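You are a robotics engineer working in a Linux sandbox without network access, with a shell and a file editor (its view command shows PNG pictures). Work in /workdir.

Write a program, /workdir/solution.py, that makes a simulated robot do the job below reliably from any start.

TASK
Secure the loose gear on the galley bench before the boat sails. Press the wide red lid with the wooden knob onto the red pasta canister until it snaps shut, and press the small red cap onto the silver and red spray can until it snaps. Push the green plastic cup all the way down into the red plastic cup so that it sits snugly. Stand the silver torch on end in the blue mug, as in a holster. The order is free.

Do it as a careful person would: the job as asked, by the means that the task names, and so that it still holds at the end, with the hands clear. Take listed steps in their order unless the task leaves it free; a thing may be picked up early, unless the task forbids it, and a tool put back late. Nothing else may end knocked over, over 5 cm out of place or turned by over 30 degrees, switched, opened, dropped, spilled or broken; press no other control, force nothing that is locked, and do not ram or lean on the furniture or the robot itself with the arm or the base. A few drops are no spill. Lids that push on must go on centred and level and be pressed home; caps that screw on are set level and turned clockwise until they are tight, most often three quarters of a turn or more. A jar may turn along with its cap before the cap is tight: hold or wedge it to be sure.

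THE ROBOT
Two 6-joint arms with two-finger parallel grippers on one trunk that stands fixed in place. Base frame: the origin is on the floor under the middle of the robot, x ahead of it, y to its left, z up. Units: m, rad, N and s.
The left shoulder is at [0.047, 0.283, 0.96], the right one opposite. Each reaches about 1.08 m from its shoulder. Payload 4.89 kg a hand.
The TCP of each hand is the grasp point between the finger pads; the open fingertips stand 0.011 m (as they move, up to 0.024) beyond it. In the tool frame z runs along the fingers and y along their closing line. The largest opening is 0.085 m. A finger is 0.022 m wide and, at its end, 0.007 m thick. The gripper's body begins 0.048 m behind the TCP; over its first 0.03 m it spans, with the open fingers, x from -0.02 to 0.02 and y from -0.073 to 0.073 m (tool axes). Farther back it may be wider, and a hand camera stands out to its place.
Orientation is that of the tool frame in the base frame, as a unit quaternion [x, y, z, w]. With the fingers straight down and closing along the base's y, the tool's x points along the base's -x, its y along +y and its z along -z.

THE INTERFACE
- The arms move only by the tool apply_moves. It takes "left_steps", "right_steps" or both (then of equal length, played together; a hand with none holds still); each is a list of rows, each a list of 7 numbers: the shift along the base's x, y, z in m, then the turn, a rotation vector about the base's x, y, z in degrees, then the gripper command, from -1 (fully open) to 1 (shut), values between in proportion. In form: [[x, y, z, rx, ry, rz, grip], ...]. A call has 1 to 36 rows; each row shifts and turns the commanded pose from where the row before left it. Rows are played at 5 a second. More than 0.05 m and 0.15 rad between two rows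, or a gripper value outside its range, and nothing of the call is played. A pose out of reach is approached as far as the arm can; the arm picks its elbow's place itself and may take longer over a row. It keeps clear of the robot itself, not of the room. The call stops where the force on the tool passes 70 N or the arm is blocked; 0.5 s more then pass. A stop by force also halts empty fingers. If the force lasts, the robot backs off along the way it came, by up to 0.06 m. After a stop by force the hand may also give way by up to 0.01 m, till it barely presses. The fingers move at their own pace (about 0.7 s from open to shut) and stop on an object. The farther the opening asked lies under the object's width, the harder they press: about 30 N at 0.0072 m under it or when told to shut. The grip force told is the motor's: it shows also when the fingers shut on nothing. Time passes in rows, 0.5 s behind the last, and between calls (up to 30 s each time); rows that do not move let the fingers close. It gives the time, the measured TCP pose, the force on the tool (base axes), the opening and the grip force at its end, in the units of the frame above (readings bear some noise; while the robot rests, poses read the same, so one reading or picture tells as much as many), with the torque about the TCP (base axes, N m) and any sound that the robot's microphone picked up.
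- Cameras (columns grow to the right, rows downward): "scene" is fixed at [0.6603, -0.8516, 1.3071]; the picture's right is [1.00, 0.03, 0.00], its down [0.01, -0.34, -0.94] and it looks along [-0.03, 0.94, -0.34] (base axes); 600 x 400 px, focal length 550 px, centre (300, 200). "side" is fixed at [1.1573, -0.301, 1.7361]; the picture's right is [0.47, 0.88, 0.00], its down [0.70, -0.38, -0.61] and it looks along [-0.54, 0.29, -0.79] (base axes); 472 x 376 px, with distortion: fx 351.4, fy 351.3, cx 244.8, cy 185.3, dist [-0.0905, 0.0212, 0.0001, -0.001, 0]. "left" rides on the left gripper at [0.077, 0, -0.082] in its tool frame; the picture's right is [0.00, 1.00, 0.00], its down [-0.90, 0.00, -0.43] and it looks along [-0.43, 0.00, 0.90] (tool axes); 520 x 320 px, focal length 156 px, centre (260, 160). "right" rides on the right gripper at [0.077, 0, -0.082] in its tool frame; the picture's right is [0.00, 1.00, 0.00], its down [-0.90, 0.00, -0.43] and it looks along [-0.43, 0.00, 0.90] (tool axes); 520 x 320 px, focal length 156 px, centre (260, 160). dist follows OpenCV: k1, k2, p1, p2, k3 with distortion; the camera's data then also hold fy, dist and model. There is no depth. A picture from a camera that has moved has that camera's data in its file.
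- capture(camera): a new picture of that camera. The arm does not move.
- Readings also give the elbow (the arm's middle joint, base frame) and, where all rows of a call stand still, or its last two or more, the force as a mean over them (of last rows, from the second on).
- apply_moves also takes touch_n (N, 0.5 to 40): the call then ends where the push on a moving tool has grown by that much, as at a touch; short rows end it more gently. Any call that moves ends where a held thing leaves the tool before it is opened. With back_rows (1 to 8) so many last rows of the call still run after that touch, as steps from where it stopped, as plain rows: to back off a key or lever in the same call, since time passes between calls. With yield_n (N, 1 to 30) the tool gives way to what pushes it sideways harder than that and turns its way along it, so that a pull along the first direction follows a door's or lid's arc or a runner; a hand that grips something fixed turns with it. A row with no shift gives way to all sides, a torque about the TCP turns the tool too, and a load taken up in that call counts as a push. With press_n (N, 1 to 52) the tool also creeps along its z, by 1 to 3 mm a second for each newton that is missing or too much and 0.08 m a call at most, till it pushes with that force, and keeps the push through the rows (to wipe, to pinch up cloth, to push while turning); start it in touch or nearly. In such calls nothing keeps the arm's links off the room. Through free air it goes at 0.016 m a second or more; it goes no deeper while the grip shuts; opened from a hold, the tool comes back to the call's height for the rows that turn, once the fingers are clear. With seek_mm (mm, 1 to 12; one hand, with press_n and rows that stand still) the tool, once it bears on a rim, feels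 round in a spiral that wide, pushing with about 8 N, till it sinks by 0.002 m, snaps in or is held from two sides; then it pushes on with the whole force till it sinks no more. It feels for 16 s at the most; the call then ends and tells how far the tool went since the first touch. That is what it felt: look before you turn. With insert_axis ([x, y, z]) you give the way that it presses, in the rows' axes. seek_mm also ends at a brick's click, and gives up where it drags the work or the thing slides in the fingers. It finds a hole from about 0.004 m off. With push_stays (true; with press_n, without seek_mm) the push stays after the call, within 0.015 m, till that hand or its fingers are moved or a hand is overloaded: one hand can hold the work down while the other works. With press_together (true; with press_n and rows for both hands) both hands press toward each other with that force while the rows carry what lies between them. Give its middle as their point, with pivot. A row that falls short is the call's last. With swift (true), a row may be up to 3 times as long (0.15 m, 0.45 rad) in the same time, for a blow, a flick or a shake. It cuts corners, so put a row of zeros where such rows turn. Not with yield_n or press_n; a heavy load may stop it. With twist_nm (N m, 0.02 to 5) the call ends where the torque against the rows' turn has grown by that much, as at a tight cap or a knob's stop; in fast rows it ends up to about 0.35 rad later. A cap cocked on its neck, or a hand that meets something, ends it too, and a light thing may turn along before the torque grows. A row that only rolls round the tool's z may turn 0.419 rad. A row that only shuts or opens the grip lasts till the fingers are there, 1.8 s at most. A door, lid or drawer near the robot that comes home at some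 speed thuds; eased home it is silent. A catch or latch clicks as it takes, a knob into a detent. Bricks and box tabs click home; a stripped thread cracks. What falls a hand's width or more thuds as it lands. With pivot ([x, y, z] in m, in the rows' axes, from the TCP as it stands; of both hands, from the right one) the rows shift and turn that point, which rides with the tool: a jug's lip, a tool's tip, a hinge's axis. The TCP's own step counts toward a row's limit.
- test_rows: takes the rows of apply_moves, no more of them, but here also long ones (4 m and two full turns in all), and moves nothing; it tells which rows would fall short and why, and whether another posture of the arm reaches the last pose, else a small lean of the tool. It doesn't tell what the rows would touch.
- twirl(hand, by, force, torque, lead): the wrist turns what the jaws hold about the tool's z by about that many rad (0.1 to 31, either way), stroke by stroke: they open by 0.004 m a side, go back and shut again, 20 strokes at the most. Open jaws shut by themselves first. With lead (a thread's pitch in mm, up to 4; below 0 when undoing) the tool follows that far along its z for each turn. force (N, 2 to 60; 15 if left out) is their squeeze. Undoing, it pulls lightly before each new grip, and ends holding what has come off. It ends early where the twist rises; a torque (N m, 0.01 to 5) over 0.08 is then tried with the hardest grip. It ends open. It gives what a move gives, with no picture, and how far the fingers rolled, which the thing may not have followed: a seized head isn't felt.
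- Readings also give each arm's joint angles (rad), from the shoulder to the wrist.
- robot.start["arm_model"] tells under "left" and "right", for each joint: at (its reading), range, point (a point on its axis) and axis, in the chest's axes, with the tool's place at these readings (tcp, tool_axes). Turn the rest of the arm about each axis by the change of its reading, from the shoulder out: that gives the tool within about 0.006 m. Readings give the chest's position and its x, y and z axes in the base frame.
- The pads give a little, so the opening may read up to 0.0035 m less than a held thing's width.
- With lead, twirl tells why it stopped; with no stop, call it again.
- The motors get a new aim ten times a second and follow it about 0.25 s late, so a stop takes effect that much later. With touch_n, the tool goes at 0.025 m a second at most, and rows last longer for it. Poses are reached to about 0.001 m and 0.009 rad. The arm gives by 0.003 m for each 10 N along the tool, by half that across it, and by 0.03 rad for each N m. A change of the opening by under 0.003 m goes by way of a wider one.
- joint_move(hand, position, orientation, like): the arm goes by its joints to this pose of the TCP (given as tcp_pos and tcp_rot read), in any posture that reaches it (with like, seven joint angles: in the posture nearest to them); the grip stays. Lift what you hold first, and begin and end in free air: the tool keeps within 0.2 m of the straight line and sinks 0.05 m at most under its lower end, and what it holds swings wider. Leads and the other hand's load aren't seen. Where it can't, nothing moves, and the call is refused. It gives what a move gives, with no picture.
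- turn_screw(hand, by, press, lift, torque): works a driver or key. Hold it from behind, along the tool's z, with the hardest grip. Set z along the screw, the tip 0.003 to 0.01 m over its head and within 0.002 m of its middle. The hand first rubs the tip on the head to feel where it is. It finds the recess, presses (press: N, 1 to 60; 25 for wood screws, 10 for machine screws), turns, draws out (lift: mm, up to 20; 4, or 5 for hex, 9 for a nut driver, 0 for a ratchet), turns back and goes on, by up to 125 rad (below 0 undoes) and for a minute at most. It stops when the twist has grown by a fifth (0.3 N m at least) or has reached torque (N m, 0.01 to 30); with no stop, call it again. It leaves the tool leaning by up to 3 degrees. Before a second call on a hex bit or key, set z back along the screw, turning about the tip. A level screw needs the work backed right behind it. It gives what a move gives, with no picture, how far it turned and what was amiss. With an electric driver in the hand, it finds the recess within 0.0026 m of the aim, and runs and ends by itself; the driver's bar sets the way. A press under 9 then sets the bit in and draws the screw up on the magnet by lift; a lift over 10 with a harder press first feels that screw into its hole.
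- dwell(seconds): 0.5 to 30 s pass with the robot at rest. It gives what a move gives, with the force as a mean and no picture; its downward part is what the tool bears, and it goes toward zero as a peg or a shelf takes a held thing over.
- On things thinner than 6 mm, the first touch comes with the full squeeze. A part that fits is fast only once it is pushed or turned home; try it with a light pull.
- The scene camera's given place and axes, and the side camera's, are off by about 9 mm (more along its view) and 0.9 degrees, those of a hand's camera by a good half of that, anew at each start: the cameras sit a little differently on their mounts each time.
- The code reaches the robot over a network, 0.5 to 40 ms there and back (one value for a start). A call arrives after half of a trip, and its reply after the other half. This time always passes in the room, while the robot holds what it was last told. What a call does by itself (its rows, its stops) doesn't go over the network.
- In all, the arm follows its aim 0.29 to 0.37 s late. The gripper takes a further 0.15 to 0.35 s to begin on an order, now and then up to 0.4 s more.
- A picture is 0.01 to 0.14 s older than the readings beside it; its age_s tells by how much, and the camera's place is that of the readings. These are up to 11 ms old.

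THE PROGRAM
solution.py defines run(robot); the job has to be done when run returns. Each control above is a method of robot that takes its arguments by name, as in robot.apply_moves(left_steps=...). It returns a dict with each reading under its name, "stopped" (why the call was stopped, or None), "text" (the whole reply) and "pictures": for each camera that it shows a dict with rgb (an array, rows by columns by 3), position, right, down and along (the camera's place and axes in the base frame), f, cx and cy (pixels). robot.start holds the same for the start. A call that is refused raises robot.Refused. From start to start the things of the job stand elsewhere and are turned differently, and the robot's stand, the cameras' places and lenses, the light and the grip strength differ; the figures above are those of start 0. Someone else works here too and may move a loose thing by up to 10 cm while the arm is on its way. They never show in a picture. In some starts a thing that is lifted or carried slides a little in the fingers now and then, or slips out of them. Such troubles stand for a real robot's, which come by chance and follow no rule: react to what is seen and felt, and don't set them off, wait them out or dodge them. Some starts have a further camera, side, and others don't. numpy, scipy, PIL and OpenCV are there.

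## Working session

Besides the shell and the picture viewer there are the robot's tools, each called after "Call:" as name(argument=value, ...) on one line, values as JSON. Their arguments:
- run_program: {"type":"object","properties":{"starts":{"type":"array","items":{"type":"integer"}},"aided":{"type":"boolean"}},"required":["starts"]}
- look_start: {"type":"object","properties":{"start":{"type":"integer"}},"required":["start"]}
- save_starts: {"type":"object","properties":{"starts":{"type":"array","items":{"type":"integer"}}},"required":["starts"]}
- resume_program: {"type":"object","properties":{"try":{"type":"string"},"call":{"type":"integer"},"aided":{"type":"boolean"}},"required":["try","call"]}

Start 0 reads:
clock: 0.0
left_tcp_pos: [0.5052, 0.2432, 1.1972]
left_tcp_rot: [0.0, 1.0, 0.0, 0.0]
left_wrist_force: [-0.9, 0.9, -0.1]
left_ft_torque: [-0.02, 0.01, 0.02]
left_gripper_width: 0.0852
left_grasp_force: 0.1
left_joint angles: [0.094, -0.066, 0.0, 1.496, 1.429, 1.571, 0.094]
left_elbow: [0.0315, 0.4176, 1.3843]
right_tcp_pos: [0.4464, -0.1597, 1.2313]
right_tcp_rot: [0.0, 1.0, 0.0, 0.0]
right_wrist_force: [0.1, 0.2, 0.3]
right_ft_torque: [0.03, -0.01, 0.03]
right_gripper_width: 0.0852
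right_grasp_force: 0.0
right_joint angles: [0.3, -0.084, 0.0, 1.422, 1.34, 1.571, 0.302]
right_elbow: [0.0246, -0.426, 1.3873]
chest position: [-0.0001, -0.0002, 0.96]
chest axes: [[1.0, -0.0002, 0.0], [0.0002, 1.0, 0.0], [0.0, 0.0, 1.0]]
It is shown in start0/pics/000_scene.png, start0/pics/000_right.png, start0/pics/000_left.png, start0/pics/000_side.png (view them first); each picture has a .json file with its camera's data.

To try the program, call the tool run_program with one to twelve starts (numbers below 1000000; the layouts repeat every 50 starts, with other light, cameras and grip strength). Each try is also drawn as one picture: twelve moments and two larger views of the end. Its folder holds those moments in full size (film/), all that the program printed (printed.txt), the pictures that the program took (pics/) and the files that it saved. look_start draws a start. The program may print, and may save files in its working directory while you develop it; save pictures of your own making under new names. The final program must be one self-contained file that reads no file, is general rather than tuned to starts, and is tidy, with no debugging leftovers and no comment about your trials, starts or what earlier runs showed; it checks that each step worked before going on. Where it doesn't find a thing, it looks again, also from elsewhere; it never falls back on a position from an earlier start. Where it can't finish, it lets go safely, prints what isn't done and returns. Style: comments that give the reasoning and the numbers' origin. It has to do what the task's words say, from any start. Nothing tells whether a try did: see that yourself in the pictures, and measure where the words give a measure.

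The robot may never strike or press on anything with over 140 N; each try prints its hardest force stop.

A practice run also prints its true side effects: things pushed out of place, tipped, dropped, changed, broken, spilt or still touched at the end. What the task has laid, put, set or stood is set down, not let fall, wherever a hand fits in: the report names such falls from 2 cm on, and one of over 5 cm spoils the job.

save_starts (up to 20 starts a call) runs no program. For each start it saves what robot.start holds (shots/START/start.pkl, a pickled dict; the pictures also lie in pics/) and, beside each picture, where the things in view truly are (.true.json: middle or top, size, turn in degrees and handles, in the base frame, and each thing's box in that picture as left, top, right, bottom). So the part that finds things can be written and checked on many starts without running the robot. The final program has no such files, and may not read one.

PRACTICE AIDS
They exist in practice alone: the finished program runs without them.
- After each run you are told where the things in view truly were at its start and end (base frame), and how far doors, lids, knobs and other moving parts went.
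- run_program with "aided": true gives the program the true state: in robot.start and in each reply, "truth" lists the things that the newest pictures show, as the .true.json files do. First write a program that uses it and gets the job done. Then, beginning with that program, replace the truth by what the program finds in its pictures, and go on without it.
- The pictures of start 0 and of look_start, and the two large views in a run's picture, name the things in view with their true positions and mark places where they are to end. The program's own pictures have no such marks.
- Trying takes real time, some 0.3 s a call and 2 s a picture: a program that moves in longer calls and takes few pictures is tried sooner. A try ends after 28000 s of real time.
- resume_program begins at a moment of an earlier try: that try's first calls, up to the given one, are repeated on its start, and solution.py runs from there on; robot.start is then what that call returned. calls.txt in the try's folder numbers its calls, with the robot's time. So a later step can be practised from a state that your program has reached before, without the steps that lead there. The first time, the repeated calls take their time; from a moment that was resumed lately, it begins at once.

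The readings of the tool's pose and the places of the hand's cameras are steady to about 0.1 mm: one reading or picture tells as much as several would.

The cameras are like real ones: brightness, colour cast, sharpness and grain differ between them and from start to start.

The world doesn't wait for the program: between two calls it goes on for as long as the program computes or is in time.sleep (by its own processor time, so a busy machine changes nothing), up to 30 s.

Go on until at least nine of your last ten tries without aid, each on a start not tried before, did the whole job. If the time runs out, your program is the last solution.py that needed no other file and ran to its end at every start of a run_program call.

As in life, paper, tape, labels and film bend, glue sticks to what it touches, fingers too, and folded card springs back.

```bash
cd /workdir; ls -laR . | head -60; nproc; free -g; python3 -c "import cv2, scipy, numpy; print(cv2.__version__, scipy.__version__, numpy.__version__)"; pip list 2>/dev/null
```

```text
.:
total 16
drwxr-xr-x  4 agent agent 4096 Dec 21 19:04 .
drwxr-xr-x 22 root  root  4096 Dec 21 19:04 ..
drwxr-xr-x  2 agent agent 4096 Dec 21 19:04 pics
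drwxr-xr-x  3 agent agent 4096 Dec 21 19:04 start0

./pics:
total 8
drwxr-xr-x 2 agent agent 4096 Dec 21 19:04 .
drwxr-xr-x 4 agent agent 4096 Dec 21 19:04 ..

./start0:
total 12
drwxr-xr-x 3 agent agent 4096 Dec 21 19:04 .
drwxr-xr-x 4 agent agent 4096 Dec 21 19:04 ..
drwxr-xr-x 2 agent agent 4096 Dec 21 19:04 pics

./start0/pics:
total 1088
drwxr-xr-x 2 agent agent   4096 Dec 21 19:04 .
drwxr-xr-x 3 agent agent   4096 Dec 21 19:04 ..
-rw-r--r-- 1 agent agent    197 Jan  1  1970 000_left.json
-rw-r--r-- 1 agent agent 238100 Jan  1  1970 000_left.png
-rw-r--r-- 1 agent agent    196 Jan  1  1970 000_right.json
-rw-r--r-- 1 agent agent 233011 Jan  1  1970 000_right.png
-rw-r--r-- 1 agent agent    198 Jan  1  1970 000_scene.json
-rw-r--r-- 1 agent agent 359147 Jan  1  1970 000_scene.png
-rw-r--r-- 1 agent agent    273 Jan  1  1970 000_side.json
-rw-r--r-- 1 agent agent 252586 Jan  1  1970 000_side.png
2
               total        used        free      shared  buff/cache   available
Mem:               3           0           3           0           0           3
Swap:              0           0           0
4.12.0 1.16.1 2.3.5
```

View /workdir/start0/pics/000_scene.png

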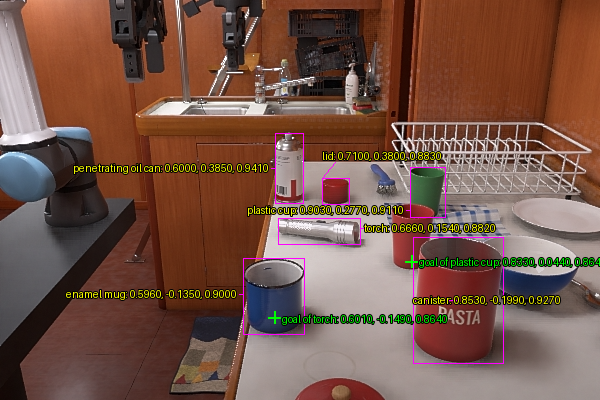

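View /workdir/start0/pics/000_right.png

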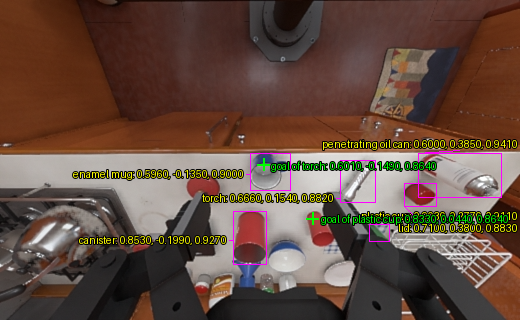

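View /workdir/start0/pics/000_left.png

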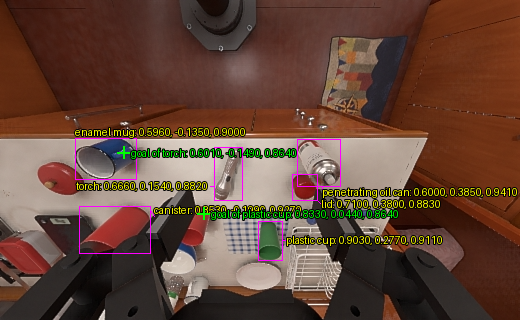

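View /workdir/start0/pics/000_side.png

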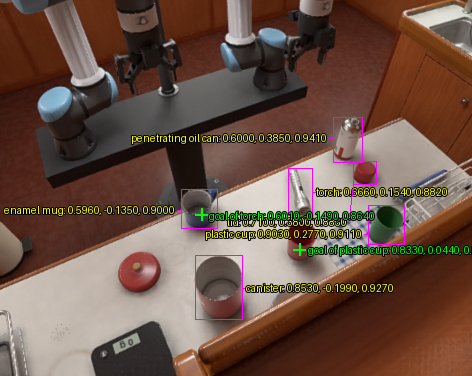

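Call:
save_starts(starts=[0,1,2,3,4,5,6,7,8,9,10,11,12,13,14,15,16,17,18,19])

```text
shots/0: start.pkl, pics/000_scene.true.json, pics/000_right.true.json, pics/000_left.true.json, pics/000_side.true.json
shots/1: start.pkl, pics/000_scene.true.json, pics/000_right.true.json, pics/000_left.true.json, pics/000_side.true.json
shots/2: start.pkl, pics/000_scene.true.json, pics/000_right.true.json, pics/000_left.true.json, pics/000_side.true.json
shots/3: start.pkl, pics/000_scene.true.json, pics/000_right.true.json, pics/000_left.true.json, pics/000_side.true.json
shots/4: start.pkl, pics/000_scene.true.json, pics/000_right.true.json, pics/000_left.true.json, pics/000_side.true.json
shots/5: start.pkl, pics/000_scene.true.json, pics/000_right.true.json, pics/000_left.true.json, pics/000_side.true.json
shots/6: start.pkl, pics/000_scene.true.json, pics/000_right.true.json, pics/000_left.true.json, pics/000_side.true.json
shots/7: start.pkl, pics/000_scene.true.json, pics/000_right.true.json, pics/000_left.true.json, pics/000_side.true.json
shots/8: start.pkl, pics/000_scene.true.json, pics/000_right.true.json, pics/000_left.true.json, pics/000_side.true.json
shots/9: start.pkl, pics/000_scene.true.json, pics/000_right.true.json, pics/000_left.true.json, pics/000_side.true.json
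shots/10: start.pkl, pics/000_scene.true.json, pics/000_right.true.json, pics/000_left.true.json, pics/000_side.true.json
shots/11: start.pkl, pics/000_scene.true.json, pics/000_right.true.json, pics/000_left.true.json, pics/000_side.true.json
shots/12: start.pkl, pics/000_scene.true.json, pics/000_right.true.json, pics/000_left.true.json, pics/000_side.true.json
shots/13: start.pkl, pics/000_scene.true.json, pics/000_right.true.json, pics/000_left.true.json, pics/000_side.true.json
shots/14: start.pkl, pics/000_scene.true.json, pics/000_right.true.json, pics/000_left.true.json, pics/000_side.true.json
shots/15: start.pkl, pics/000_scene.true.json, pics/000_right.true.json, pics/000_left.true.json, pics/000_side.true.json
shots/16: start.pkl, pics/000_scene.true.json, pics/000_right.true.json, pics/000_left.true.json, pics/000_side.true.json
shots/17: start.pkl, pics/000_scene.true.json, pics/000_right.true.json, pics/000_left.true.json, pics/000_side.true.json
shots/18: start.pkl, pics/000_scene.true.json, pics/000_right.true.json, pics/000_left.true.json, pics/000_side.true.json
shots/19: start.pkl, pics/000_scene.true.json, pics/000_right.true.json, pics/000_left.true.json, pics/000_side.true.json
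```

```bash
cd /workdir; cat start0/pics/*.json; ls -R shots | head -40
```

```text
{"position": [0.4279, 0.2421, 1.2788], "right": [0.0006, 1.0, -0.0001], "down": [0.9021, -0.0006, 0.4315], "along": [0.4315, -0.0004, -0.9021], "f": 156.4, "cx": 260.0, "cy": 160.0, "age_s": 0.047}{"position": [0.3699, -0.16, 1.3126], "right": [0.0005, 1.0, -0.0001], "down": [0.9021, -0.0003, 0.4314], "along": [0.4314, -0.0002, -0.9021], "f": 156.4, "cx": 260.0, "cy": 160.0, "age_s": 0.038}{"position": [0.6603, -0.8516, 1.3071], "right": [0.9996, 0.0299, 0.0], "down": [0.0102, -0.3424, -0.9395], "along": [-0.0281, 0.9391, -0.3426], "f": 549.5, "cx": 300.0, "cy": 200.0, "age_s": 0.064}{"position": [1.1573, -0.301, 1.7361], "right": [0.4735, 0.8808, 0.0], "down": [0.6977, -0.375, -0.6104], "along": [-0.5377, 0.289, -0.7921], "f": 351.4, "cx": 244.8, "cy": 185.3, "fy": 351.3, "dist": [-0.0905, 0.0212, 0.0001, -0.001, 0], "model": "radial", "age_s": 0.056}shots:
0
1
10
11
12
13
14
15
16
17
18
19
2
3
4
5
6
7
8
9

shots/0:
pics
start.pkl

shots/0/pics:
000_left.json
000_left.png
000_left.true.json
000_right.json
000_right.png
000_right.true.json
000_scene.json
000_scene.png
000_scene.true.json
000_side.json
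000_side.png
000_side.true.json
```

```bash
cd /workdir; cat shots/0/pics/*.true.json; python3 -c "
import pickle
s=pickle.load(open('shots/0/start.pkl','rb'))
for k,v in s.items():
    if k=='pictures':
        for c,p in v.items(): print(c,{a:(b if a!='rgb' else b.shape) for a,b in p.items()})
    else: print(k,':',v)
"
```

```text
{"time_s": 0.0, "things": [{"name": "canister", "centre": [0.853, -0.199, 0.927], "size": [0.106, 0.106, 0.135], "yaw": -9.0, "tilt": 0, "foot_top_z": [0.86, 0.995], "box": [79, 206, 150, 253]}, {"name": "penetrating oil can", "centre": [0.6, 0.385, 0.941], "size": [0.066, 0.066, 0.162], "yaw": -158.0, "tilt": 0, "foot_top_z": [0.86, 1.021], "box": [297, 139, 340, 186]}, {"name": "plastic cup", "centre": [0.903, 0.277, 0.911], "size": [0.074, 0.072, 0.1], "yaw": 22.0, "tilt": 0, "foot_top_z": [0.861, 0.961], "box": [258, 221, 282, 260]}, {"name": "spare beaker", "top": [0.833, 0.044, 0.864], "size": [0.039, 0.039], "yaw": 85.0}, {"name": "torch", "centre": [0.666, 0.154, 0.882], "size": [0.167, 0.044, 0.044], "yaw": -22.0, "tilt": 0, "foot_top_z": [0.86, 0.904], "handles": [[0.644, 0.162, 0.878]], "box": [214, 147, 242, 200]}, {"name": "mug blue", "top": [0.601, -0.149, 0.864], "size": [0.057, 0.057], "yaw": 108.0}, {"name": "enamel mug", "centre": [0.596, -0.135, 0.9], "size": [0.118, 0.086, 0.08], "yaw": 108.0, "tilt": 0, "foot_top_z": [0.86, 0.94], "handles": [[0.578, -0.081, 0.911]], "box": [75, 138, 136, 179]}, {"name": "lid", "centre": [0.71, 0.38, 0.883], "size": [0.066, 0.066, 0.046], "yaw": -90.0, "tilt": 0, "foot_top_z": [0.86, 0.905], "box": [292, 174, 317, 200]}]}{"time_s": 0.0, "things": [{"name": "canister", "centre": [0.853, -0.199, 0.927], "size": [0.106, 0.106, 0.135], "yaw": -9.0, "tilt": 0, "foot_top_z": [0.86, 0.995], "box":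 [233, 211, 266, 264]}, {"name": "penetrating oil can", "centre": [0.6, 0.385, 0.941], "size": [0.066, 0.066, 0.162], "yaw": -158.0, "tilt": 0, "foot_top_z": [0.86, 1.021], "box": [418, 153, 501, 197]}, {"name": "plastic cup", "centre": [0.903, 0.277, 0.911], "size": [0.074, 0.072, 0.1], "yaw": 22.0, "tilt": 0, "foot_top_z": [0.861, 0.961], "box": [369, 224, 389, 241]}, {"name": "spare beaker", "top": [0.833, 0.044, 0.864], "size": [0.039, 0.039], "yaw": 85.0}, {"name": "torch", "centre": [0.666, 0.154, 0.882], "size": [0.167, 0.044, 0.044], "yaw": -22.0, "tilt": 0, "foot_top_z": [0.86, 0.904], "handles": [[0.644, 0.162, 0.878]], "box": [340, 160, 375, 202]}, {"name": "mug blue", "top": [0.601, -0.149, 0.864], "size": [0.057, 0.057], "yaw": 108.0}, {"name": "enamel mug", "centre": [0.596, -0.135, 0.9], "size": [0.118, 0.086, 0.08], "yaw": 108.0, "tilt": 0, "foot_top_z": [0.86, 0.94], "handles": [[0.578, -0.081, 0.911]], "box": [250, 153, 290, 190]}, {"name": "lid", "centre": [0.71, 0.38, 0.883], "size": [0.066, 0.066, 0.046], "yaw": -90.0, "tilt": 0, "foot_top_z": [0.86, 0.905], "box": [404, 183, 436, 206]}]}{"time_s": 0.0, "things": [{"name": "canister", "centre": [0.853, -0.199, 0.927], "size": [0.106, 0.106, 0.135], "yaw": -9.0, "tilt": 0, "foot_top_z": [0.86, 0.995], "box": [413, 237, 503, 363]}, {"name": "penetrating oil can", "centre": [0.6, 0.385, 0.941], "size": [0.066, 0.066, 0.162], "yaw": -158.0, "tilt": 0, "foot_top_z": [0.86, 1.021], "box": [275, 133, 303, 203]}, {"name": "plastic cup", "centre": [0.903, 0.277, 0.911], "size": [0.074, 0.072, 0.1], "yaw": 22.0, "tilt": 0, "foot_top_z": [0.861, 0.961], "box": [410, 167, 445, 217]}, {"name": "spare beaker", "top": [0.833, 0.044, 0.864], "size": [0.039, 0.039], "yaw": 85.0}, {"name": "torch", "centre": [0.666, 0.154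, 0.882], "size": [0.167, 0.044, 0.044], "yaw": -22.0, "tilt": 0, "foot_top_z": [0.86, 0.904], "handles": [[0.644, 0.162, 0.878]], "box": [278, 218, 360, 244]}, {"name": "mug blue", "top": [0.601, -0.149, 0.864], "size": [0.057, 0.057], "yaw": 108.0}, {"name": "enamel mug", "centre": [0.596, -0.135, 0.9], "size": [0.118, 0.086, 0.08], "yaw": 108.0, "tilt": 0, "foot_top_z": [0.86, 0.94], "handles": [[0.578, -0.081, 0.911]], "box": [243, 258, 304, 334]}, {"name": "lid", "centre": [0.71, 0.38, 0.883], "size": [0.066, 0.066, 0.046], "yaw": -90.0, "tilt": 0, "foot_top_z": [0.86, 0.905], "box": [322, 178, 349, 204]}]}{"time_s": 0.0, "things": [{"name": "canister", "centre": [0.853, -0.199, 0.927], "size": [0.106, 0.106, 0.135], "yaw": -9.0, "tilt": 0, "foot_top_z": [0.86, 0.995], "box": [195, 255, 242, 319]}, {"name": "penetrating oil can", "centre": [0.6, 0.385, 0.941], "size": [0.066, 0.066, 0.162], "yaw": -158.0, "tilt": 0, "foot_top_z": [0.86, 1.021], "box": [333, 117, 362, 162]}, {"name": "plastic cup", "centre": [0.903, 0.277, 0.911], "size": [0.074, 0.072, 0.1], "yaw": 22.0, "tilt": 0, "foot_top_z": [0.861, 0.961], "box": [368, 205, 404, 244]}, {"name": "spare beaker", "top": [0.833, 0.044, 0.864], "size": [0.039, 0.039], "yaw": 85.0}, {"name": "torch", "centre": [0.666, 0.154, 0.882], "size": [0.167, 0.044, 0.044], "yaw": -22.0, "tilt": 0, "foot_top_z": [0.86, 0.904], "handles": [[0.644, 0.162, 0.878]], "box": [288, 168, 312, 215]}, {"name": "mug blue", "top": [0.601, -0.149, 0.864], "size": [0.057, 0.057], "yaw": 108.0}, {"name": "enamel mug", "centre": [0.596, -0.135, 0.9], "size": [0.118, 0.086, 0.08], "yaw": 108.0, "tilt": 0, "foot_top_z": [0.86, 0.94], "handles": [[0.578, -0.081, 0.911]], "box": [181, 189, 217, 228]}, {"name": "lid", "centre": [0.71, 0.38, 0.883],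 "size": [0.066, 0.066, 0.046], "yaw": -90.0, "tilt": 0, "foot_top_z": [0.86, 0.905], "box": [353, 161, 376, 184]}]}stopped : None
text : clock: 0.0
left_tcp_pos: [0.5052, 0.2432, 1.1972]
left_tcp_rot: [0.0, 1.0, 0.0, 0.0]
left_wrist_force: [-0.9, 0.9, -0.1]
left_ft_torque: [-0.02, 0.01, 0.02]
left_gripper_width: 0.0852
left_grasp_force: 0.1
left_joint angles: [0.094, -0.066, 0.0, 1.496, 1.429, 1.571, 0.094]
left_elbow: [0.0315, 0.4176, 1.3843]
right_tcp_pos: [0.4464, -0.1597, 1.2313]
right_tcp_rot: [0.0, 1.0, 0.0, 0.0]
right_wrist_force: [0.1, 0.2, 0.3]
right_ft_torque: [0.03, -0.01, 0.03]
right_gripper_width: 0.0852
right_grasp_force: 0.0
right_joint angles: [0.3, -0.084, 0.0, 1.422, 1.34, 1.571, 0.302]
right_elbow: [0.0246, -0.426, 1.3873]
chest position: [-0.0001, -0.0002, 0.96]
chest axes: [[1.0, -0.0002, 0.0], [0.0002, 1.0, 0.0], [0.0, 0.0, 1.0]]
clock : 0.0
left_tcp_pos : [0.5052, 0.2432, 1.1972]
left_tcp_rot : [0.0, 1.0, 0.0, 0.0]
left_wrist_force : [-0.9, 0.9, -0.1]
left_ft_torque : [-0.02, 0.01, 0.02]
left_gripper_width : 0.0852
left_grasp_force : 0.1
left_joint angles : [0.094, -0.066, 0.0, 1.496, 1.429, 1.571, 0.094]
left_elbow : [0.0315, 0.4176, 1.3843]
right_tcp_pos : [0.4464, -0.1597, 1.2313]
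right_tcp_rot : [0.0, 1.0, 0.0, 0.0]
right_wrist_force : [0.1, 0.2, 0.3]
right_ft_torque : [0.03, -0.01, 0.03]
right_gripper_width : 0.0852
right_grasp_force : 0.0
right_joint angles : [0.3, -0.084, 0.0, 1.422, 1.34, 1.571, 0.302]
right_elbow : [0.0246, -0.426, 1.3873]
chest position : [-0.0001, -0.0002, 0.96]
chest axes : [[1.0, -0.0002, 0.0], [0.0002, 1.0, 0.0], [0.0, 0.0, 1.0]]
scene {'position': array([ 0.6603, -0.8516,  1.3071]), 'right': array([0.9996, 0.0299, 0.    ]), 'down': array([ 0.0102, -0.3424, -0.9395]), 'along': array([-0.0281,  0.9391, -0.3426]), 'f': 549.5, 'cx': 300.0, 'cy': 200.0, 'age_s': 0.064, 'rgb': (400, 600, 3)}
right {'position': array([ 0.3699, -0.16  ,  1.3126]), 'right': array([ 5.e-04,  1.e+00, -1.e-04]), 'down': array([ 9.021e-01, -3.000e-04,  4.314e-01]), 'along': array([ 4.314e-01, -2.000e-04, -9.021e-01]), 'f': 156.4, 'cx': 260.0, 'cy': 160.0, 'age_s': 0.038, 'rgb': (320, 520, 3)}
left {'position': array([0.4279, 0.2421, 1.2788]), 'right': array([ 6.e-04,  1.e+00, -1.e-04]), 'down': array([ 9.021e-01, -6.000e-04,  4.315e-01]), 'along': array([ 4.315e-01, -4.000e-04, -9.021e-01]), 'f': 156.4, 'cx': 260.0, 'cy': 160.0, 'age_s': 0.047, 'rgb': (320, 520, 3)}
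side {'position': array([ 1.1573, -0.301 ,  1.7361]), 'right': array([0.4735, 0.8808, 0.    ]), 'down': array([ 0.6977, -0.375 , -0.6104]), 'along': array([-0.5377,  0.289 , -0.7921]), 'f': 351.4, 'cx': 244.8, 'cy': 185.3, 'fy': 351.3, 'dist': array([-0.0905,  0.0212,  0.0001, -0.001 ,  0.    ]), 'model': 'radial', 'age_s': 0.056, 'rgb': (376, 472, 3)}
arm_model : {'left': {'at': [0.09495, -0.06632, 0.0, 1.49592, 1.42977, 1.57062, 0.09477], 'range': [[-2.96706, 2.96706], [-1.65806, 1.95477], [0.0, 0.0], [0.03491, 2.86234], [-1.15192, 4.76475], [-2.96706, 2.96706], [-3.05433, 3.05433]], 'point': [[0.06, 0.42, 0.0], [0.0469, 0.2826, 0.0], [0.0469, 0.2826, 0.0], [0.0313, 0.4157, 0.4241], [0.4177, 0.3789, 0.4792], [0.4056, 0.2525, 0.4792], [0.5052, 0.243, 0.3792]], 'axis': [[0.0, 0.0, -1.0], [0.0948, 0.9955, 0.0], [0.0, 0.0, 0.0], [0.0948, 0.9955, 0.0], [-0.0948, -0.9955, 0.0], [0.9955, -0.0948, 0.0], [0.0, 0.0001, 1.0]], 'slides': [False, False, False, False, False, False, False], 'tcp': [0.5052, 0.243, 0.2372], 'tool_axes': [[-1.0, 0.0002, 0.0], [0.0002, 1.0, -0.0001], [0.0, -0.0001, -1.0]]}, 'right': {'at': [0.30107, -0.08343, 0.0, 1.42297, 1.33989, 1.5708, 0.30124], 'range': [[-2.96706, 2.96706], [-1.65806, 1.95477], [0.0, 0.0], [0.03491, 2.86234], [-1.15192, 4.76475], [-2.96706, 2.96706], [-3.05433, 3.05433]], 'point': [[0.06, -0.42, 0.0], [0.0191, -0.2882, 0.0], [0.0191, -0.2882, 0.0], [0.0241, -0.4238, 0.4235], [0.3886, -0.3107, 0.5133], [0.3509, -0.1894, 0.5133], [0.4464, -0.1597, 0.4133]], 'axis': [[0.0, 0.0, 1.0], [-0.2965, 0.955, 0.0], [0.0, 0.0, 0.0], [-0.2965, 0.955, 0.0], [0.2965, -0.955, 0.0], [-0.955, -0.2965, -0.0001], [0.0001, 0.0, -1.0]], 'slides': [False, False, False, False, False, False, False], 'tcp': [0.4464, -0.1597, 0.2713], 'tool_axes': [[-1.0, 0.0002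, -0.0001], [0.0002, 1.0, 0.0], [0.0001, 0.0, -1.0]]}}
```

```bash
cd /workdir; cat > summ.py <<'E'
import json,glob,pickle,sys
for s in sorted(int(x.split('/')[1]) for x in glob.glob('shots/*')):
    T={}
    for f in glob.glob(f'shots/{s}/pics/*.true.json'):
        for t in json.load(open(f))['things']:
            key=t['name']+str(t['size'][0])
            T[key]=t
    st=pickle.load(open(f'shots/{s}/start.pkl','rb'))
    print('==',s,list(st['pictures']),[ (c,p['rgb'].shape[:2],p['f'],p['position'].tolist()) for c,p in st['pictures'].items() if c in('scene','left')],st['left_tcp_pos'],st['right_tcp_pos'],st['chest position'])
    for k in sorted(T):
        t=T[k]; print('   ',t['name'],t.get('centre',t.get('top')),t['size'],t['yaw'],t.get('tilt'),t.get('foot_top_z'),t.get('handles',''))
E
python3 summ.py
```

```text
== 0 ['scene', 'right', 'left', 'side'] [('scene', (400, 600), 549.5, [0.6603, -0.8516, 1.3071]), ('left', (320, 520), 156.4, [0.4279, 0.2421, 1.2788])] [0.5052, 0.2432, 1.1972] [0.4464, -0.1597, 1.2313] [-0.0001, -0.0002, 0.96]
    canister [0.853, -0.199, 0.927] [0.106, 0.106, 0.135] -9.0 0 [0.86, 0.995] 
    enamel mug [0.596, -0.135, 0.9] [0.118, 0.086, 0.08] 108.0 0 [0.86, 0.94] [[0.578, -0.081, 0.911]]
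    lid [0.71, 0.38, 0.883] [0.066, 0.066, 0.046] -90.0 0 [0.86, 0.905] 
    mug blue [0.601, -0.149, 0.864] [0.057, 0.057] 108.0 None None 
    penetrating oil can [0.6, 0.385, 0.941] [0.066, 0.066, 0.162] -158.0 0 [0.86, 1.021] 
    plastic cup [0.903, 0.277, 0.911] [0.074, 0.072, 0.1] 22.0 0 [0.861, 0.961] 
    spare beaker [0.833, 0.044, 0.864] [0.039, 0.039] 85.0 None None 
    torch [0.666, 0.154, 0.882] [0.167, 0.044, 0.044] -22.0 0 [0.86, 0.904] [[0.644, 0.162, 0.878]]
== 1 ['scene', 'right', 'left', 'side'] [('scene', (400, 600), 549.5, [0.7717, 0.8452, 1.3235]), ('left', (320, 520), 156.4, [0.4359, 0.2266, 1.2779])] [0.513, 0.2258, 1.1964] [0.4412, -0.174, 1.2421] [-0.0, 0.0001, 0.9602]
    canister [0.833, -0.229, 0.927] [0.106, 0.106, 0.135] 178.0 0 [0.86, 0.995] 
    enamel mug [0.63, -0.069, 0.9] [0.118, 0.086, 0.08] -69.0 0 [0.86, 0.94] [[0.65, -0.122, 0.911]]
    lid [0.66, 0.38, 0.883] [0.066, 0.066, 0.046] -90.0 0 [0.86, 0.905] 
    mug blue [0.625, -0.055, 0.864] [0.057, 0.057] -69.0 None None 
    penetrating oil can [0.632, 0.293, 0.941] [0.066, 0.066, 0.162] -94.0 0 [0.86, 1.021] 
    plastic cup [0.833, 0.12, 0.911] [0.074, 0.072, 0.1] -21.0 1 [0.861, 0.962] 
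    spare beaker [0.789, -0.092, 0.864] [0.039, 0.039] 35.0 None None 
    torch [0.58, 0.118, 0.882] [0.167, 0.044, 0.044] -29.0 0 [0.86, 0.904] [[0.559, 0.128, 0.878]]
== 2 ['scene', 'right', 'left', 'side'] [('scene', (400, 600), 549.5, [0.7565, 0.8908, 1.3177]), ('left', (320, 520), 156.4, [0.4359, 0.2259, 1.2625])] [0.5133, 0.2255, 1.1816] [0.4545, -0.1355, 1.2215] [-0.0001, -0.0001, 0.96]
    canister [0.925, -0.254, 0.927] [0.106, 0.106, 0.135] 77.0 0 [0.86, 0.995] 
    enamel mug [0.641, -0.057, 0.9] [0.118, 0.086, 0.08] -179.0 0 [0.86, 0.94] [[0.584, -0.059, 0.911]]
    lid [0.66, 0.38, 0.883] [0.066, 0.066, 0.046] -90.0 0 [0.86, 0.905] 
    lid [0.64, -0.36, 0.882] [0.112, 0.112, 0.044] -90.0 0 [0.86, 0.904] [[0.64, -0.36, 0.899]]
    mug blue [0.656, -0.057, 0.864] [0.057, 0.057] -179.0 None None 
    penetrating oil can [0.659, 0.286, 0.941] [0.066, 0.066, 0.162] -98.0 0 [0.86, 1.021] 
    plastic cup [0.935, 0.165, 0.911] [0.074, 0.072, 0.1] 152.0 0 [0.861, 0.961] 
    spare beaker [0.789, -0.176, 0.864] [0.039, 0.039] -128.0 None None 
    torch [0.546, 0.109, 0.882] [0.167, 0.044, 0.044] -84.0 0 [0.86, 0.904] [[0.543, 0.132, 0.878]]
== 3 ['scene', 'right', 'left', 'side'] [('scene', (400, 600), 544.6, [0.8019, 0.8598, 1.4009]), ('left', (320, 520), 156.4, [0.4305, 0.238, 1.2982])] [0.5078, 0.2375, 1.2166] [0.5425, -0.1408, 1.16] [0.0, 0.0, 0.9601]
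    canister [0.834, -0.16, 0.927] [0.106, 0.106, 0.135] -169.0 0 [0.86, 0.995] 
    enamel mug [0.68, -0.181, 0.9] [0.118, 0.086, 0.08] 31.0 0 [0.86, 0.94] [[0.729, -0.152, 0.911]]
    lid [0.71, 0.38, 0.883] [0.066, 0.066, 0.046] -90.0 0 [0.86, 0.905] 
    lid [0.69, -0.36, 0.882] [0.112, 0.112, 0.044] -90.0 0 [0.86, 0.904] [[0.69, -0.36, 0.899]]
    mug blue [0.667, -0.189, 0.864] [0.057, 0.057] 31.0 None None 
    penetrating oil can [0.61, 0.397, 0.941] [0.066, 0.066, 0.162] 4.0 0 [0.86, 1.021] 
    plastic cup [0.813, -0.027, 0.91] [0.074, 0.072, 0.1] -96.0 0 [0.86, 0.96] 
    spare beaker [0.813, -0.027, 0.864] [0.039, 0.039] -96.0 None None 
    torch [0.655, 0.15, 0.882] [0.167, 0.044, 0.044] -10.0 0 [0.86, 0.904] [[0.632, 0.153, 0.878]]
== 4 ['scene', 'right', 'left', 'side'] [('scene', (400, 600), 539.3, [0.6635, 0.9114, 1.3812]), ('left', (320, 520), 156.4, [0.4153, 0.2697, 1.3121])] [0.4913, 0.27, 1.2305] [0.4506, -0.1473, 1.2397] [0.0, 0.0, 0.96]
    canister [0.845, -0.17, 0.927] [0.106, 0.106, 0.135] 22.0 0 [0.86, 0.995] 
    enamel mug [0.708, -0.069, 0.9] [0.118, 0.086, 0.08] -85.0 0 [0.86, 0.94] [[0.714, -0.126, 0.911]]
    lid [0.61, 0.43, 0.883] [0.066, 0.066, 0.046] -90.0 0 [0.86, 0.905] 
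    lid [0.59, -0.31, 0.882] [0.112, 0.112, 0.044] -90.0 0 [0.86, 0.904] [[0.59, -0.31, 0.899]]
    penetrating oil can [0.532, 0.26, 0.941] [0.066, 0.066, 0.162] 21.0 0 [0.86, 1.021] 
    plastic cup [0.707, 0.099, 0.91] [0.074, 0.072, 0.1] 140.0 0 [0.86, 0.96] 
    spare beaker [0.707, 0.099, 0.864] [0.039, 0.039] 140.0 None None 
    torch [0.508, -0.02, 0.882] [0.167, 0.044, 0.044] 114.0 0 [0.86, 0.904] [[0.518, -0.041, 0.878]]
== 5 ['scene', 'right', 'left', 'side'] [('scene', (400, 600), 539.6, [0.573, 0.8256, 1.3795]), ('left', (320, 520), 156.4, [0.3759, 0.1394, 1.2925])] [0.453, 0.1401, 1.2109] [0.4865, -0.2781, 1.1885] [0.0001, -0.0001, 0.96]
    canister [0.886, -0.321, 0.927] [0.106, 0.106, 0.135] 23.0 0 [0.86, 0.995] 
    enamel mug [0.631, -0.28, 0.9] [0.118, 0.086, 0.08] -7.0 0 [0.86, 0.94] [[0.687, -0.287, 0.911]]
    lid [0.66, 0.33, 0.883] [0.066, 0.066, 0.046] -90.0 0 [0.86, 0.905] 
    lid [0.64, -0.41, 0.882] [0.112, 0.112, 0.044] -90.0 0 [0.86, 0.904] [[0.64, -0.41, 0.899]]
    mug blue [0.616, -0.278, 0.864] [0.057, 0.057] -7.0 None None 
    penetrating oil can [0.595, 0.191, 0.941] [0.066, 0.066, 0.162] 122.0 0 [0.86, 1.021] 
    plastic cup [0.75, -0.054, 0.91] [0.074, 0.072, 0.1] 157.0 0 [0.86, 0.96] 
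    spare beaker [0.75, -0.054, 0.864] [0.039, 0.039] 157.0 None None 
    torch [0.613, -0.016, 0.882] [0.167, 0.044, 0.044] -50.0 0 [0.86, 0.904] [[0.598, 0.001, 0.878]]
== 6 ['scene', 'right', 'left', 'side'] [('scene', (400, 600), 549.5, [0.3005, 1.1368, 1.5602]), ('left', (320, 520), 156.4, [0.4322, 0.2364, 1.3141])] [0.5086, 0.2356, 1.2326] [0.4485, -0.1542, 1.2322] [-0.0001, -0.0002, 0.9599]
    canister [0.912, -0.27, 0.927] [0.106, 0.106, 0.135] 130.0 0 [0.86, 0.995] 
    enamel mug [0.564, -0.192, 0.9] [0.118, 0.086, 0.08] -37.0 0 [0.86, 0.94] [[0.609, -0.226, 0.911]]
    lid [0.66, 0.38, 0.883] [0.066, 0.066, 0.046] -90.0 0 [0.86, 0.905] 
    mug blue [0.552, -0.183, 0.864] [0.057, 0.057] -37.0 None None 
    penetrating oil can [0.562, 0.195, 0.941] [0.066, 0.066, 0.162] -51.0 0 [0.86, 1.021] 
    plastic cup [0.803, 0.288, 0.911] [0.074, 0.072, 0.1] -77.0 1 [0.861, 0.962] 
    spare beaker [0.777, -0.098, 0.864] [0.039, 0.039] -63.0 None None 
    torch [0.6, 0.009, 0.882] [0.167, 0.044, 0.044] -138.0 0 [0.86, 0.904] [[0.617, 0.025, 0.878]]Traceback (most recent call last):
  File "/workdir/summ.py", line 6, in <module>
    key=t['name']+str(t['size'][0])
                      ~^^^^^^^^
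KeyError: 'size'
```

```bash
cd /workdir; mkdir -p v; cat > mont.py <<'E'
import sys,pickle,numpy as np,cv2
cam=sys.argv[1]; ss=[int(x) for x in sys.argv[3:]]
ims=[]
for s in ss:
    st=pickle.load(open(f'shots/{s}/start.pkl','rb'))
    if cam in st['pictures']:
        im=np.ascontiguousarray(st['pictures'][cam]['rgb'][:,:,::-1]); cv2.putText(im,str(s),(5,20),0,0.7,(0,255,255),2); ims.append(im)
H=max(i.shape[0] for i in ims);W=max(i.shape[1] for i in ims)
n=3
out=np.zeros((H*((len(ims)+n-1)//n),W*n,3),np.uint8)
for k,i in enumerate(ims): out[k//n*H:k//n*H+i.shape[0],k%n*W:k%n*W+i.shape[1]]=i
cv2.imwrite(sys.argv[2],out)
E
python3 mont.py scene v/scene_a.png 0 1 2 3 4 5 6 7 8; python3 mont.py scene v/scene_b.png 9 10 11 12 13 14 15 16 17; python3 mont.py left v/left_a.png 0 1 2 3 4 5 6 7 8 9 10 11
```

```text
(no output)
```

View /workdir/v/scene_a.png

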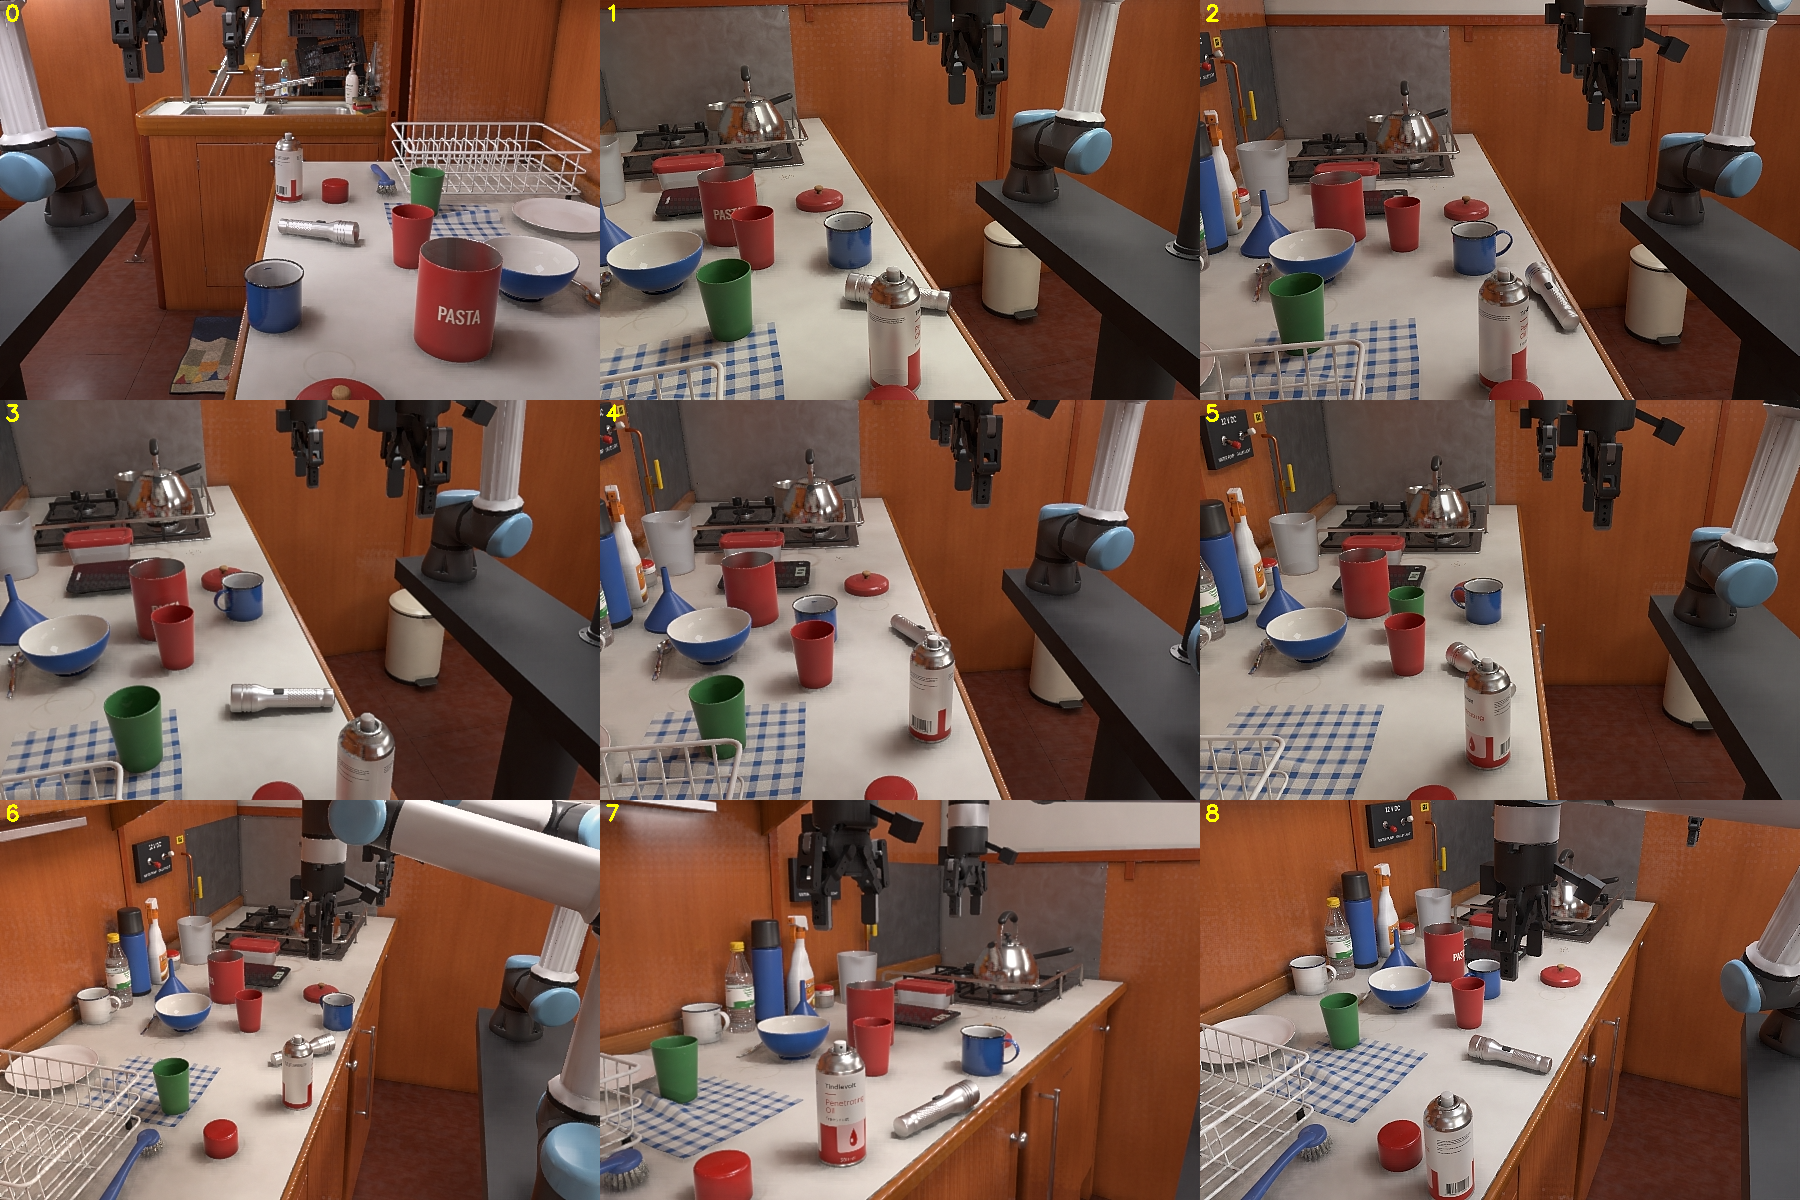

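View /workdir/v/left_a.png

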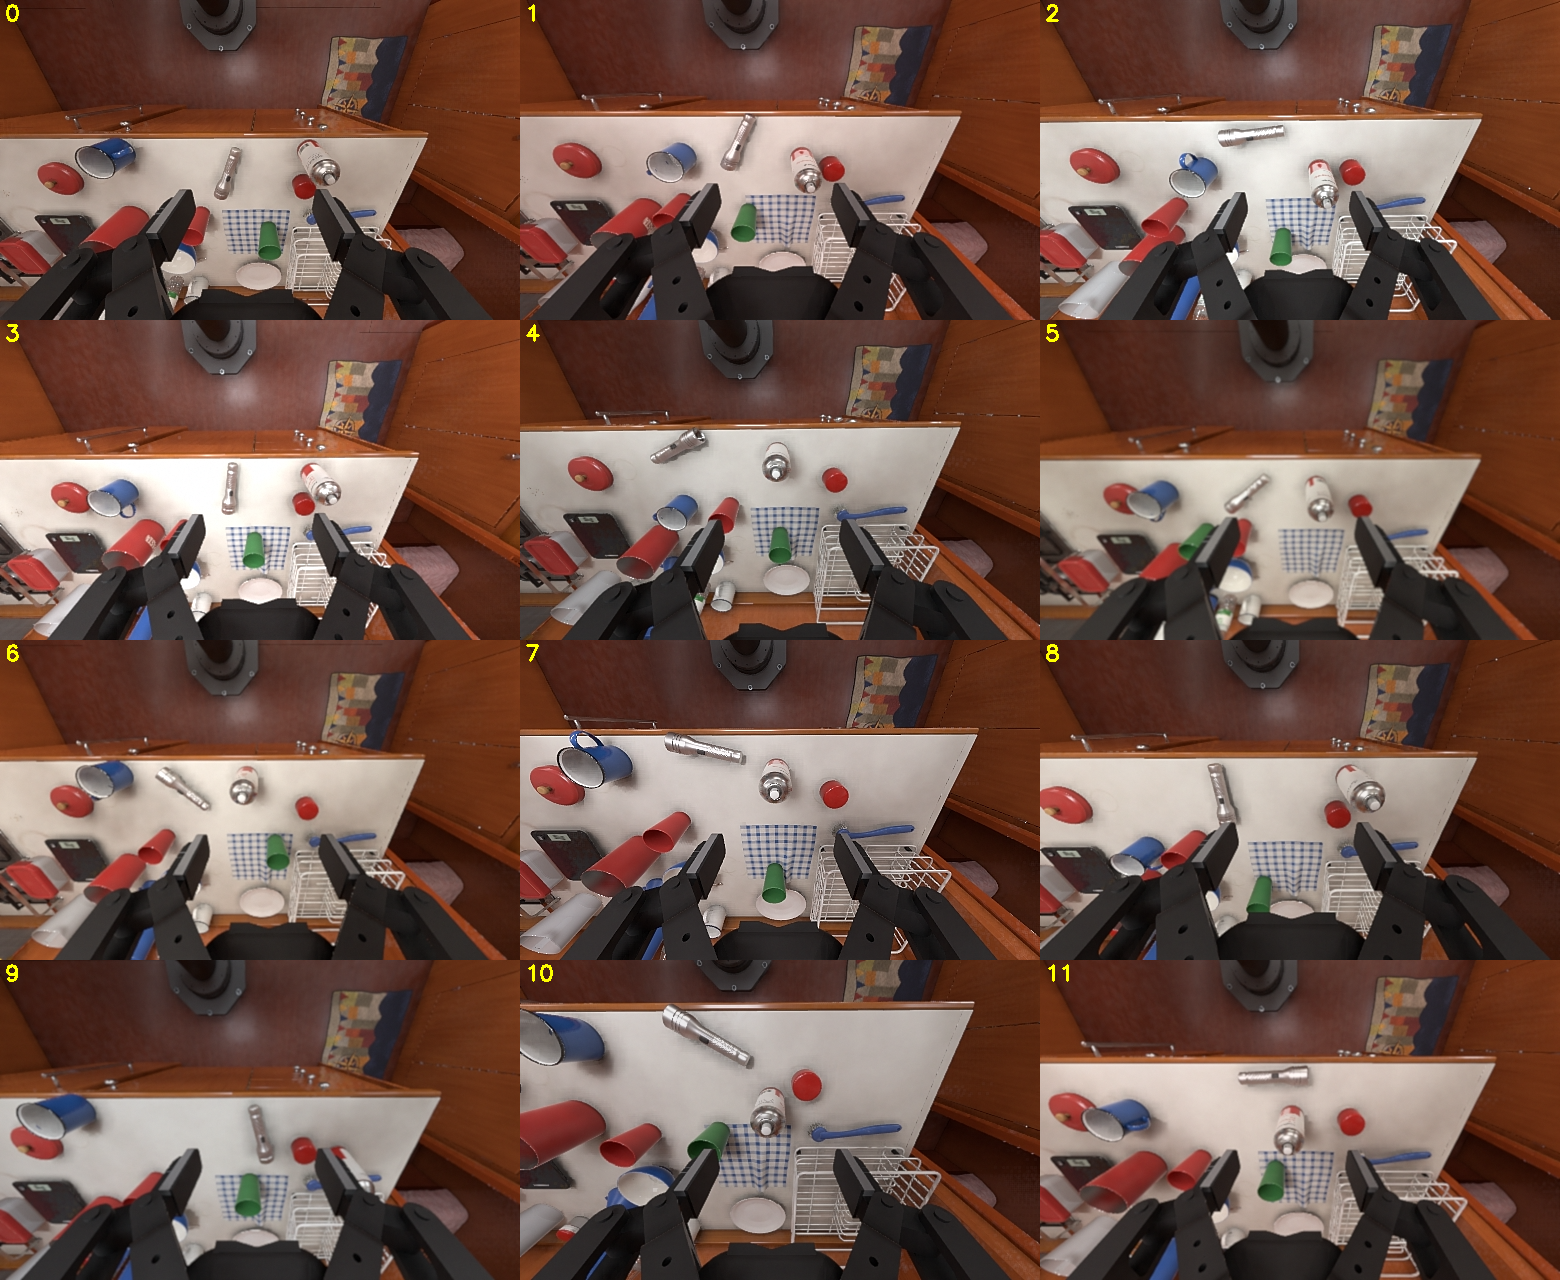

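Call:
save_starts(starts=[20,21,22,23,24,25,26,27,28,29,30,31,32,33,34,35,36,37,38,39])

```text
shots/20: start.pkl, pics/000_scene.true.json, pics/000_right.true.json, pics/000_left.true.json, pics/000_side.true.json
shots/21: start.pkl, pics/000_scene.true.json, pics/000_right.true.json, pics/000_left.true.json, pics/000_side.true.json
shots/22: start.pkl, pics/000_scene.true.json, pics/000_right.true.json, pics/000_left.true.json, pics/000_side.true.json
shots/23: start.pkl, pics/000_scene.true.json, pics/000_right.true.json, pics/000_left.true.json, pics/000_side.true.json
shots/24: start.pkl, pics/000_scene.true.json, pics/000_right.true.json, pics/000_left.true.json, pics/000_side.true.json
shots/25: start.pkl, pics/000_scene.true.json, pics/000_right.true.json, pics/000_left.true.json, pics/000_side.true.json
shots/26: start.pkl, pics/000_scene.true.json, pics/000_right.true.json, pics/000_left.true.json, pics/000_side.true.json
shots/27: start.pkl, pics/000_scene.true.json, pics/000_right.true.json, pics/000_left.true.json, pics/000_side.true.json
shots/28: start.pkl, pics/000_scene.true.json, pics/000_right.true.json, pics/000_left.true.json, pics/000_side.true.json
shots/29: start.pkl, pics/000_scene.true.json, pics/000_right.true.json, pics/000_left.true.json, pics/000_side.true.json
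shots/30: start.pkl, pics/000_scene.true.json, pics/000_right.true.json, pics/000_left.true.json, pics/000_side.true.json
shots/31: start.pkl, pics/000_scene.true.json, pics/000_right.true.json, pics/000_left.true.json, pics/000_side.true.json
shots/32: start.pkl, pics/000_scene.true.json, pics/000_right.true.json, pics/000_left.true.json, pics/000_side.true.json
shots/33: start.pkl, pics/000_scene.true.json, pics/000_right.true.json, pics/000_left.true.json, pics/000_side.true.json
shots/34: start.pkl, pics/000_scene.true.json, pics/000_right.true.json, pics/000_left.true.json, pics/000_side.true.json
shots/35: start.pkl, pics/000_scene.true.json, pics/000_right.true.json, pics/000_left.true.json, pics/000_side.true.json
shots/36: start.pkl, pics/000_scene.true.json, pics/000_right.true.json, pics/000_left.true.json, pics/000_side.true.json
shots/37: start.pkl, pics/000_scene.true.json, pics/000_right.true.json, pics/000_left.true.json, pics/000_side.true.json
shots/38: start.pkl, pics/000_scene.true.json, pics/000_right.true.json, pics/000_left.true.json, pics/000_side.true.json
shots/39: start.pkl, pics/000_scene.true.json, pics/000_right.true.json, pics/000_left.true.json, pics/000_side.true.json
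```

Call:
save_starts(starts=[40,41,42,43,44,45,46,47,48,49])

```text
shots/40: start.pkl, pics/000_scene.true.json, pics/000_right.true.json, pics/000_left.true.json, pics/000_side.true.json
shots/41: start.pkl, pics/000_scene.true.json, pics/000_right.true.json, pics/000_left.true.json, pics/000_side.true.json
shots/42: start.pkl, pics/000_scene.true.json, pics/000_right.true.json, pics/000_left.true.json, pics/000_side.true.json
shots/43: start.pkl, pics/000_scene.true.json, pics/000_right.true.json, pics/000_left.true.json, pics/000_side.true.json
shots/44: start.pkl, pics/000_scene.true.json, pics/000_right.true.json, pics/000_left.true.json, pics/000_side.true.json
shots/45: start.pkl, pics/000_scene.true.json, pics/000_right.true.json, pics/000_left.true.json, pics/000_side.true.json
shots/46: start.pkl, pics/000_scene.true.json, pics/000_right.true.json, pics/000_left.true.json, pics/000_side.true.json
shots/47: start.pkl, pics/000_scene.true.json, pics/000_right.true.json, pics/000_left.true.json, pics/000_side.true.json
shots/48: start.pkl, pics/000_scene.true.json, pics/000_right.true.json, pics/000_left.true.json, pics/000_side.true.json
shots/49: start.pkl, pics/000_scene.true.json, pics/000_right.true.json, pics/000_left.true.json, pics/000_side.true.json
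```

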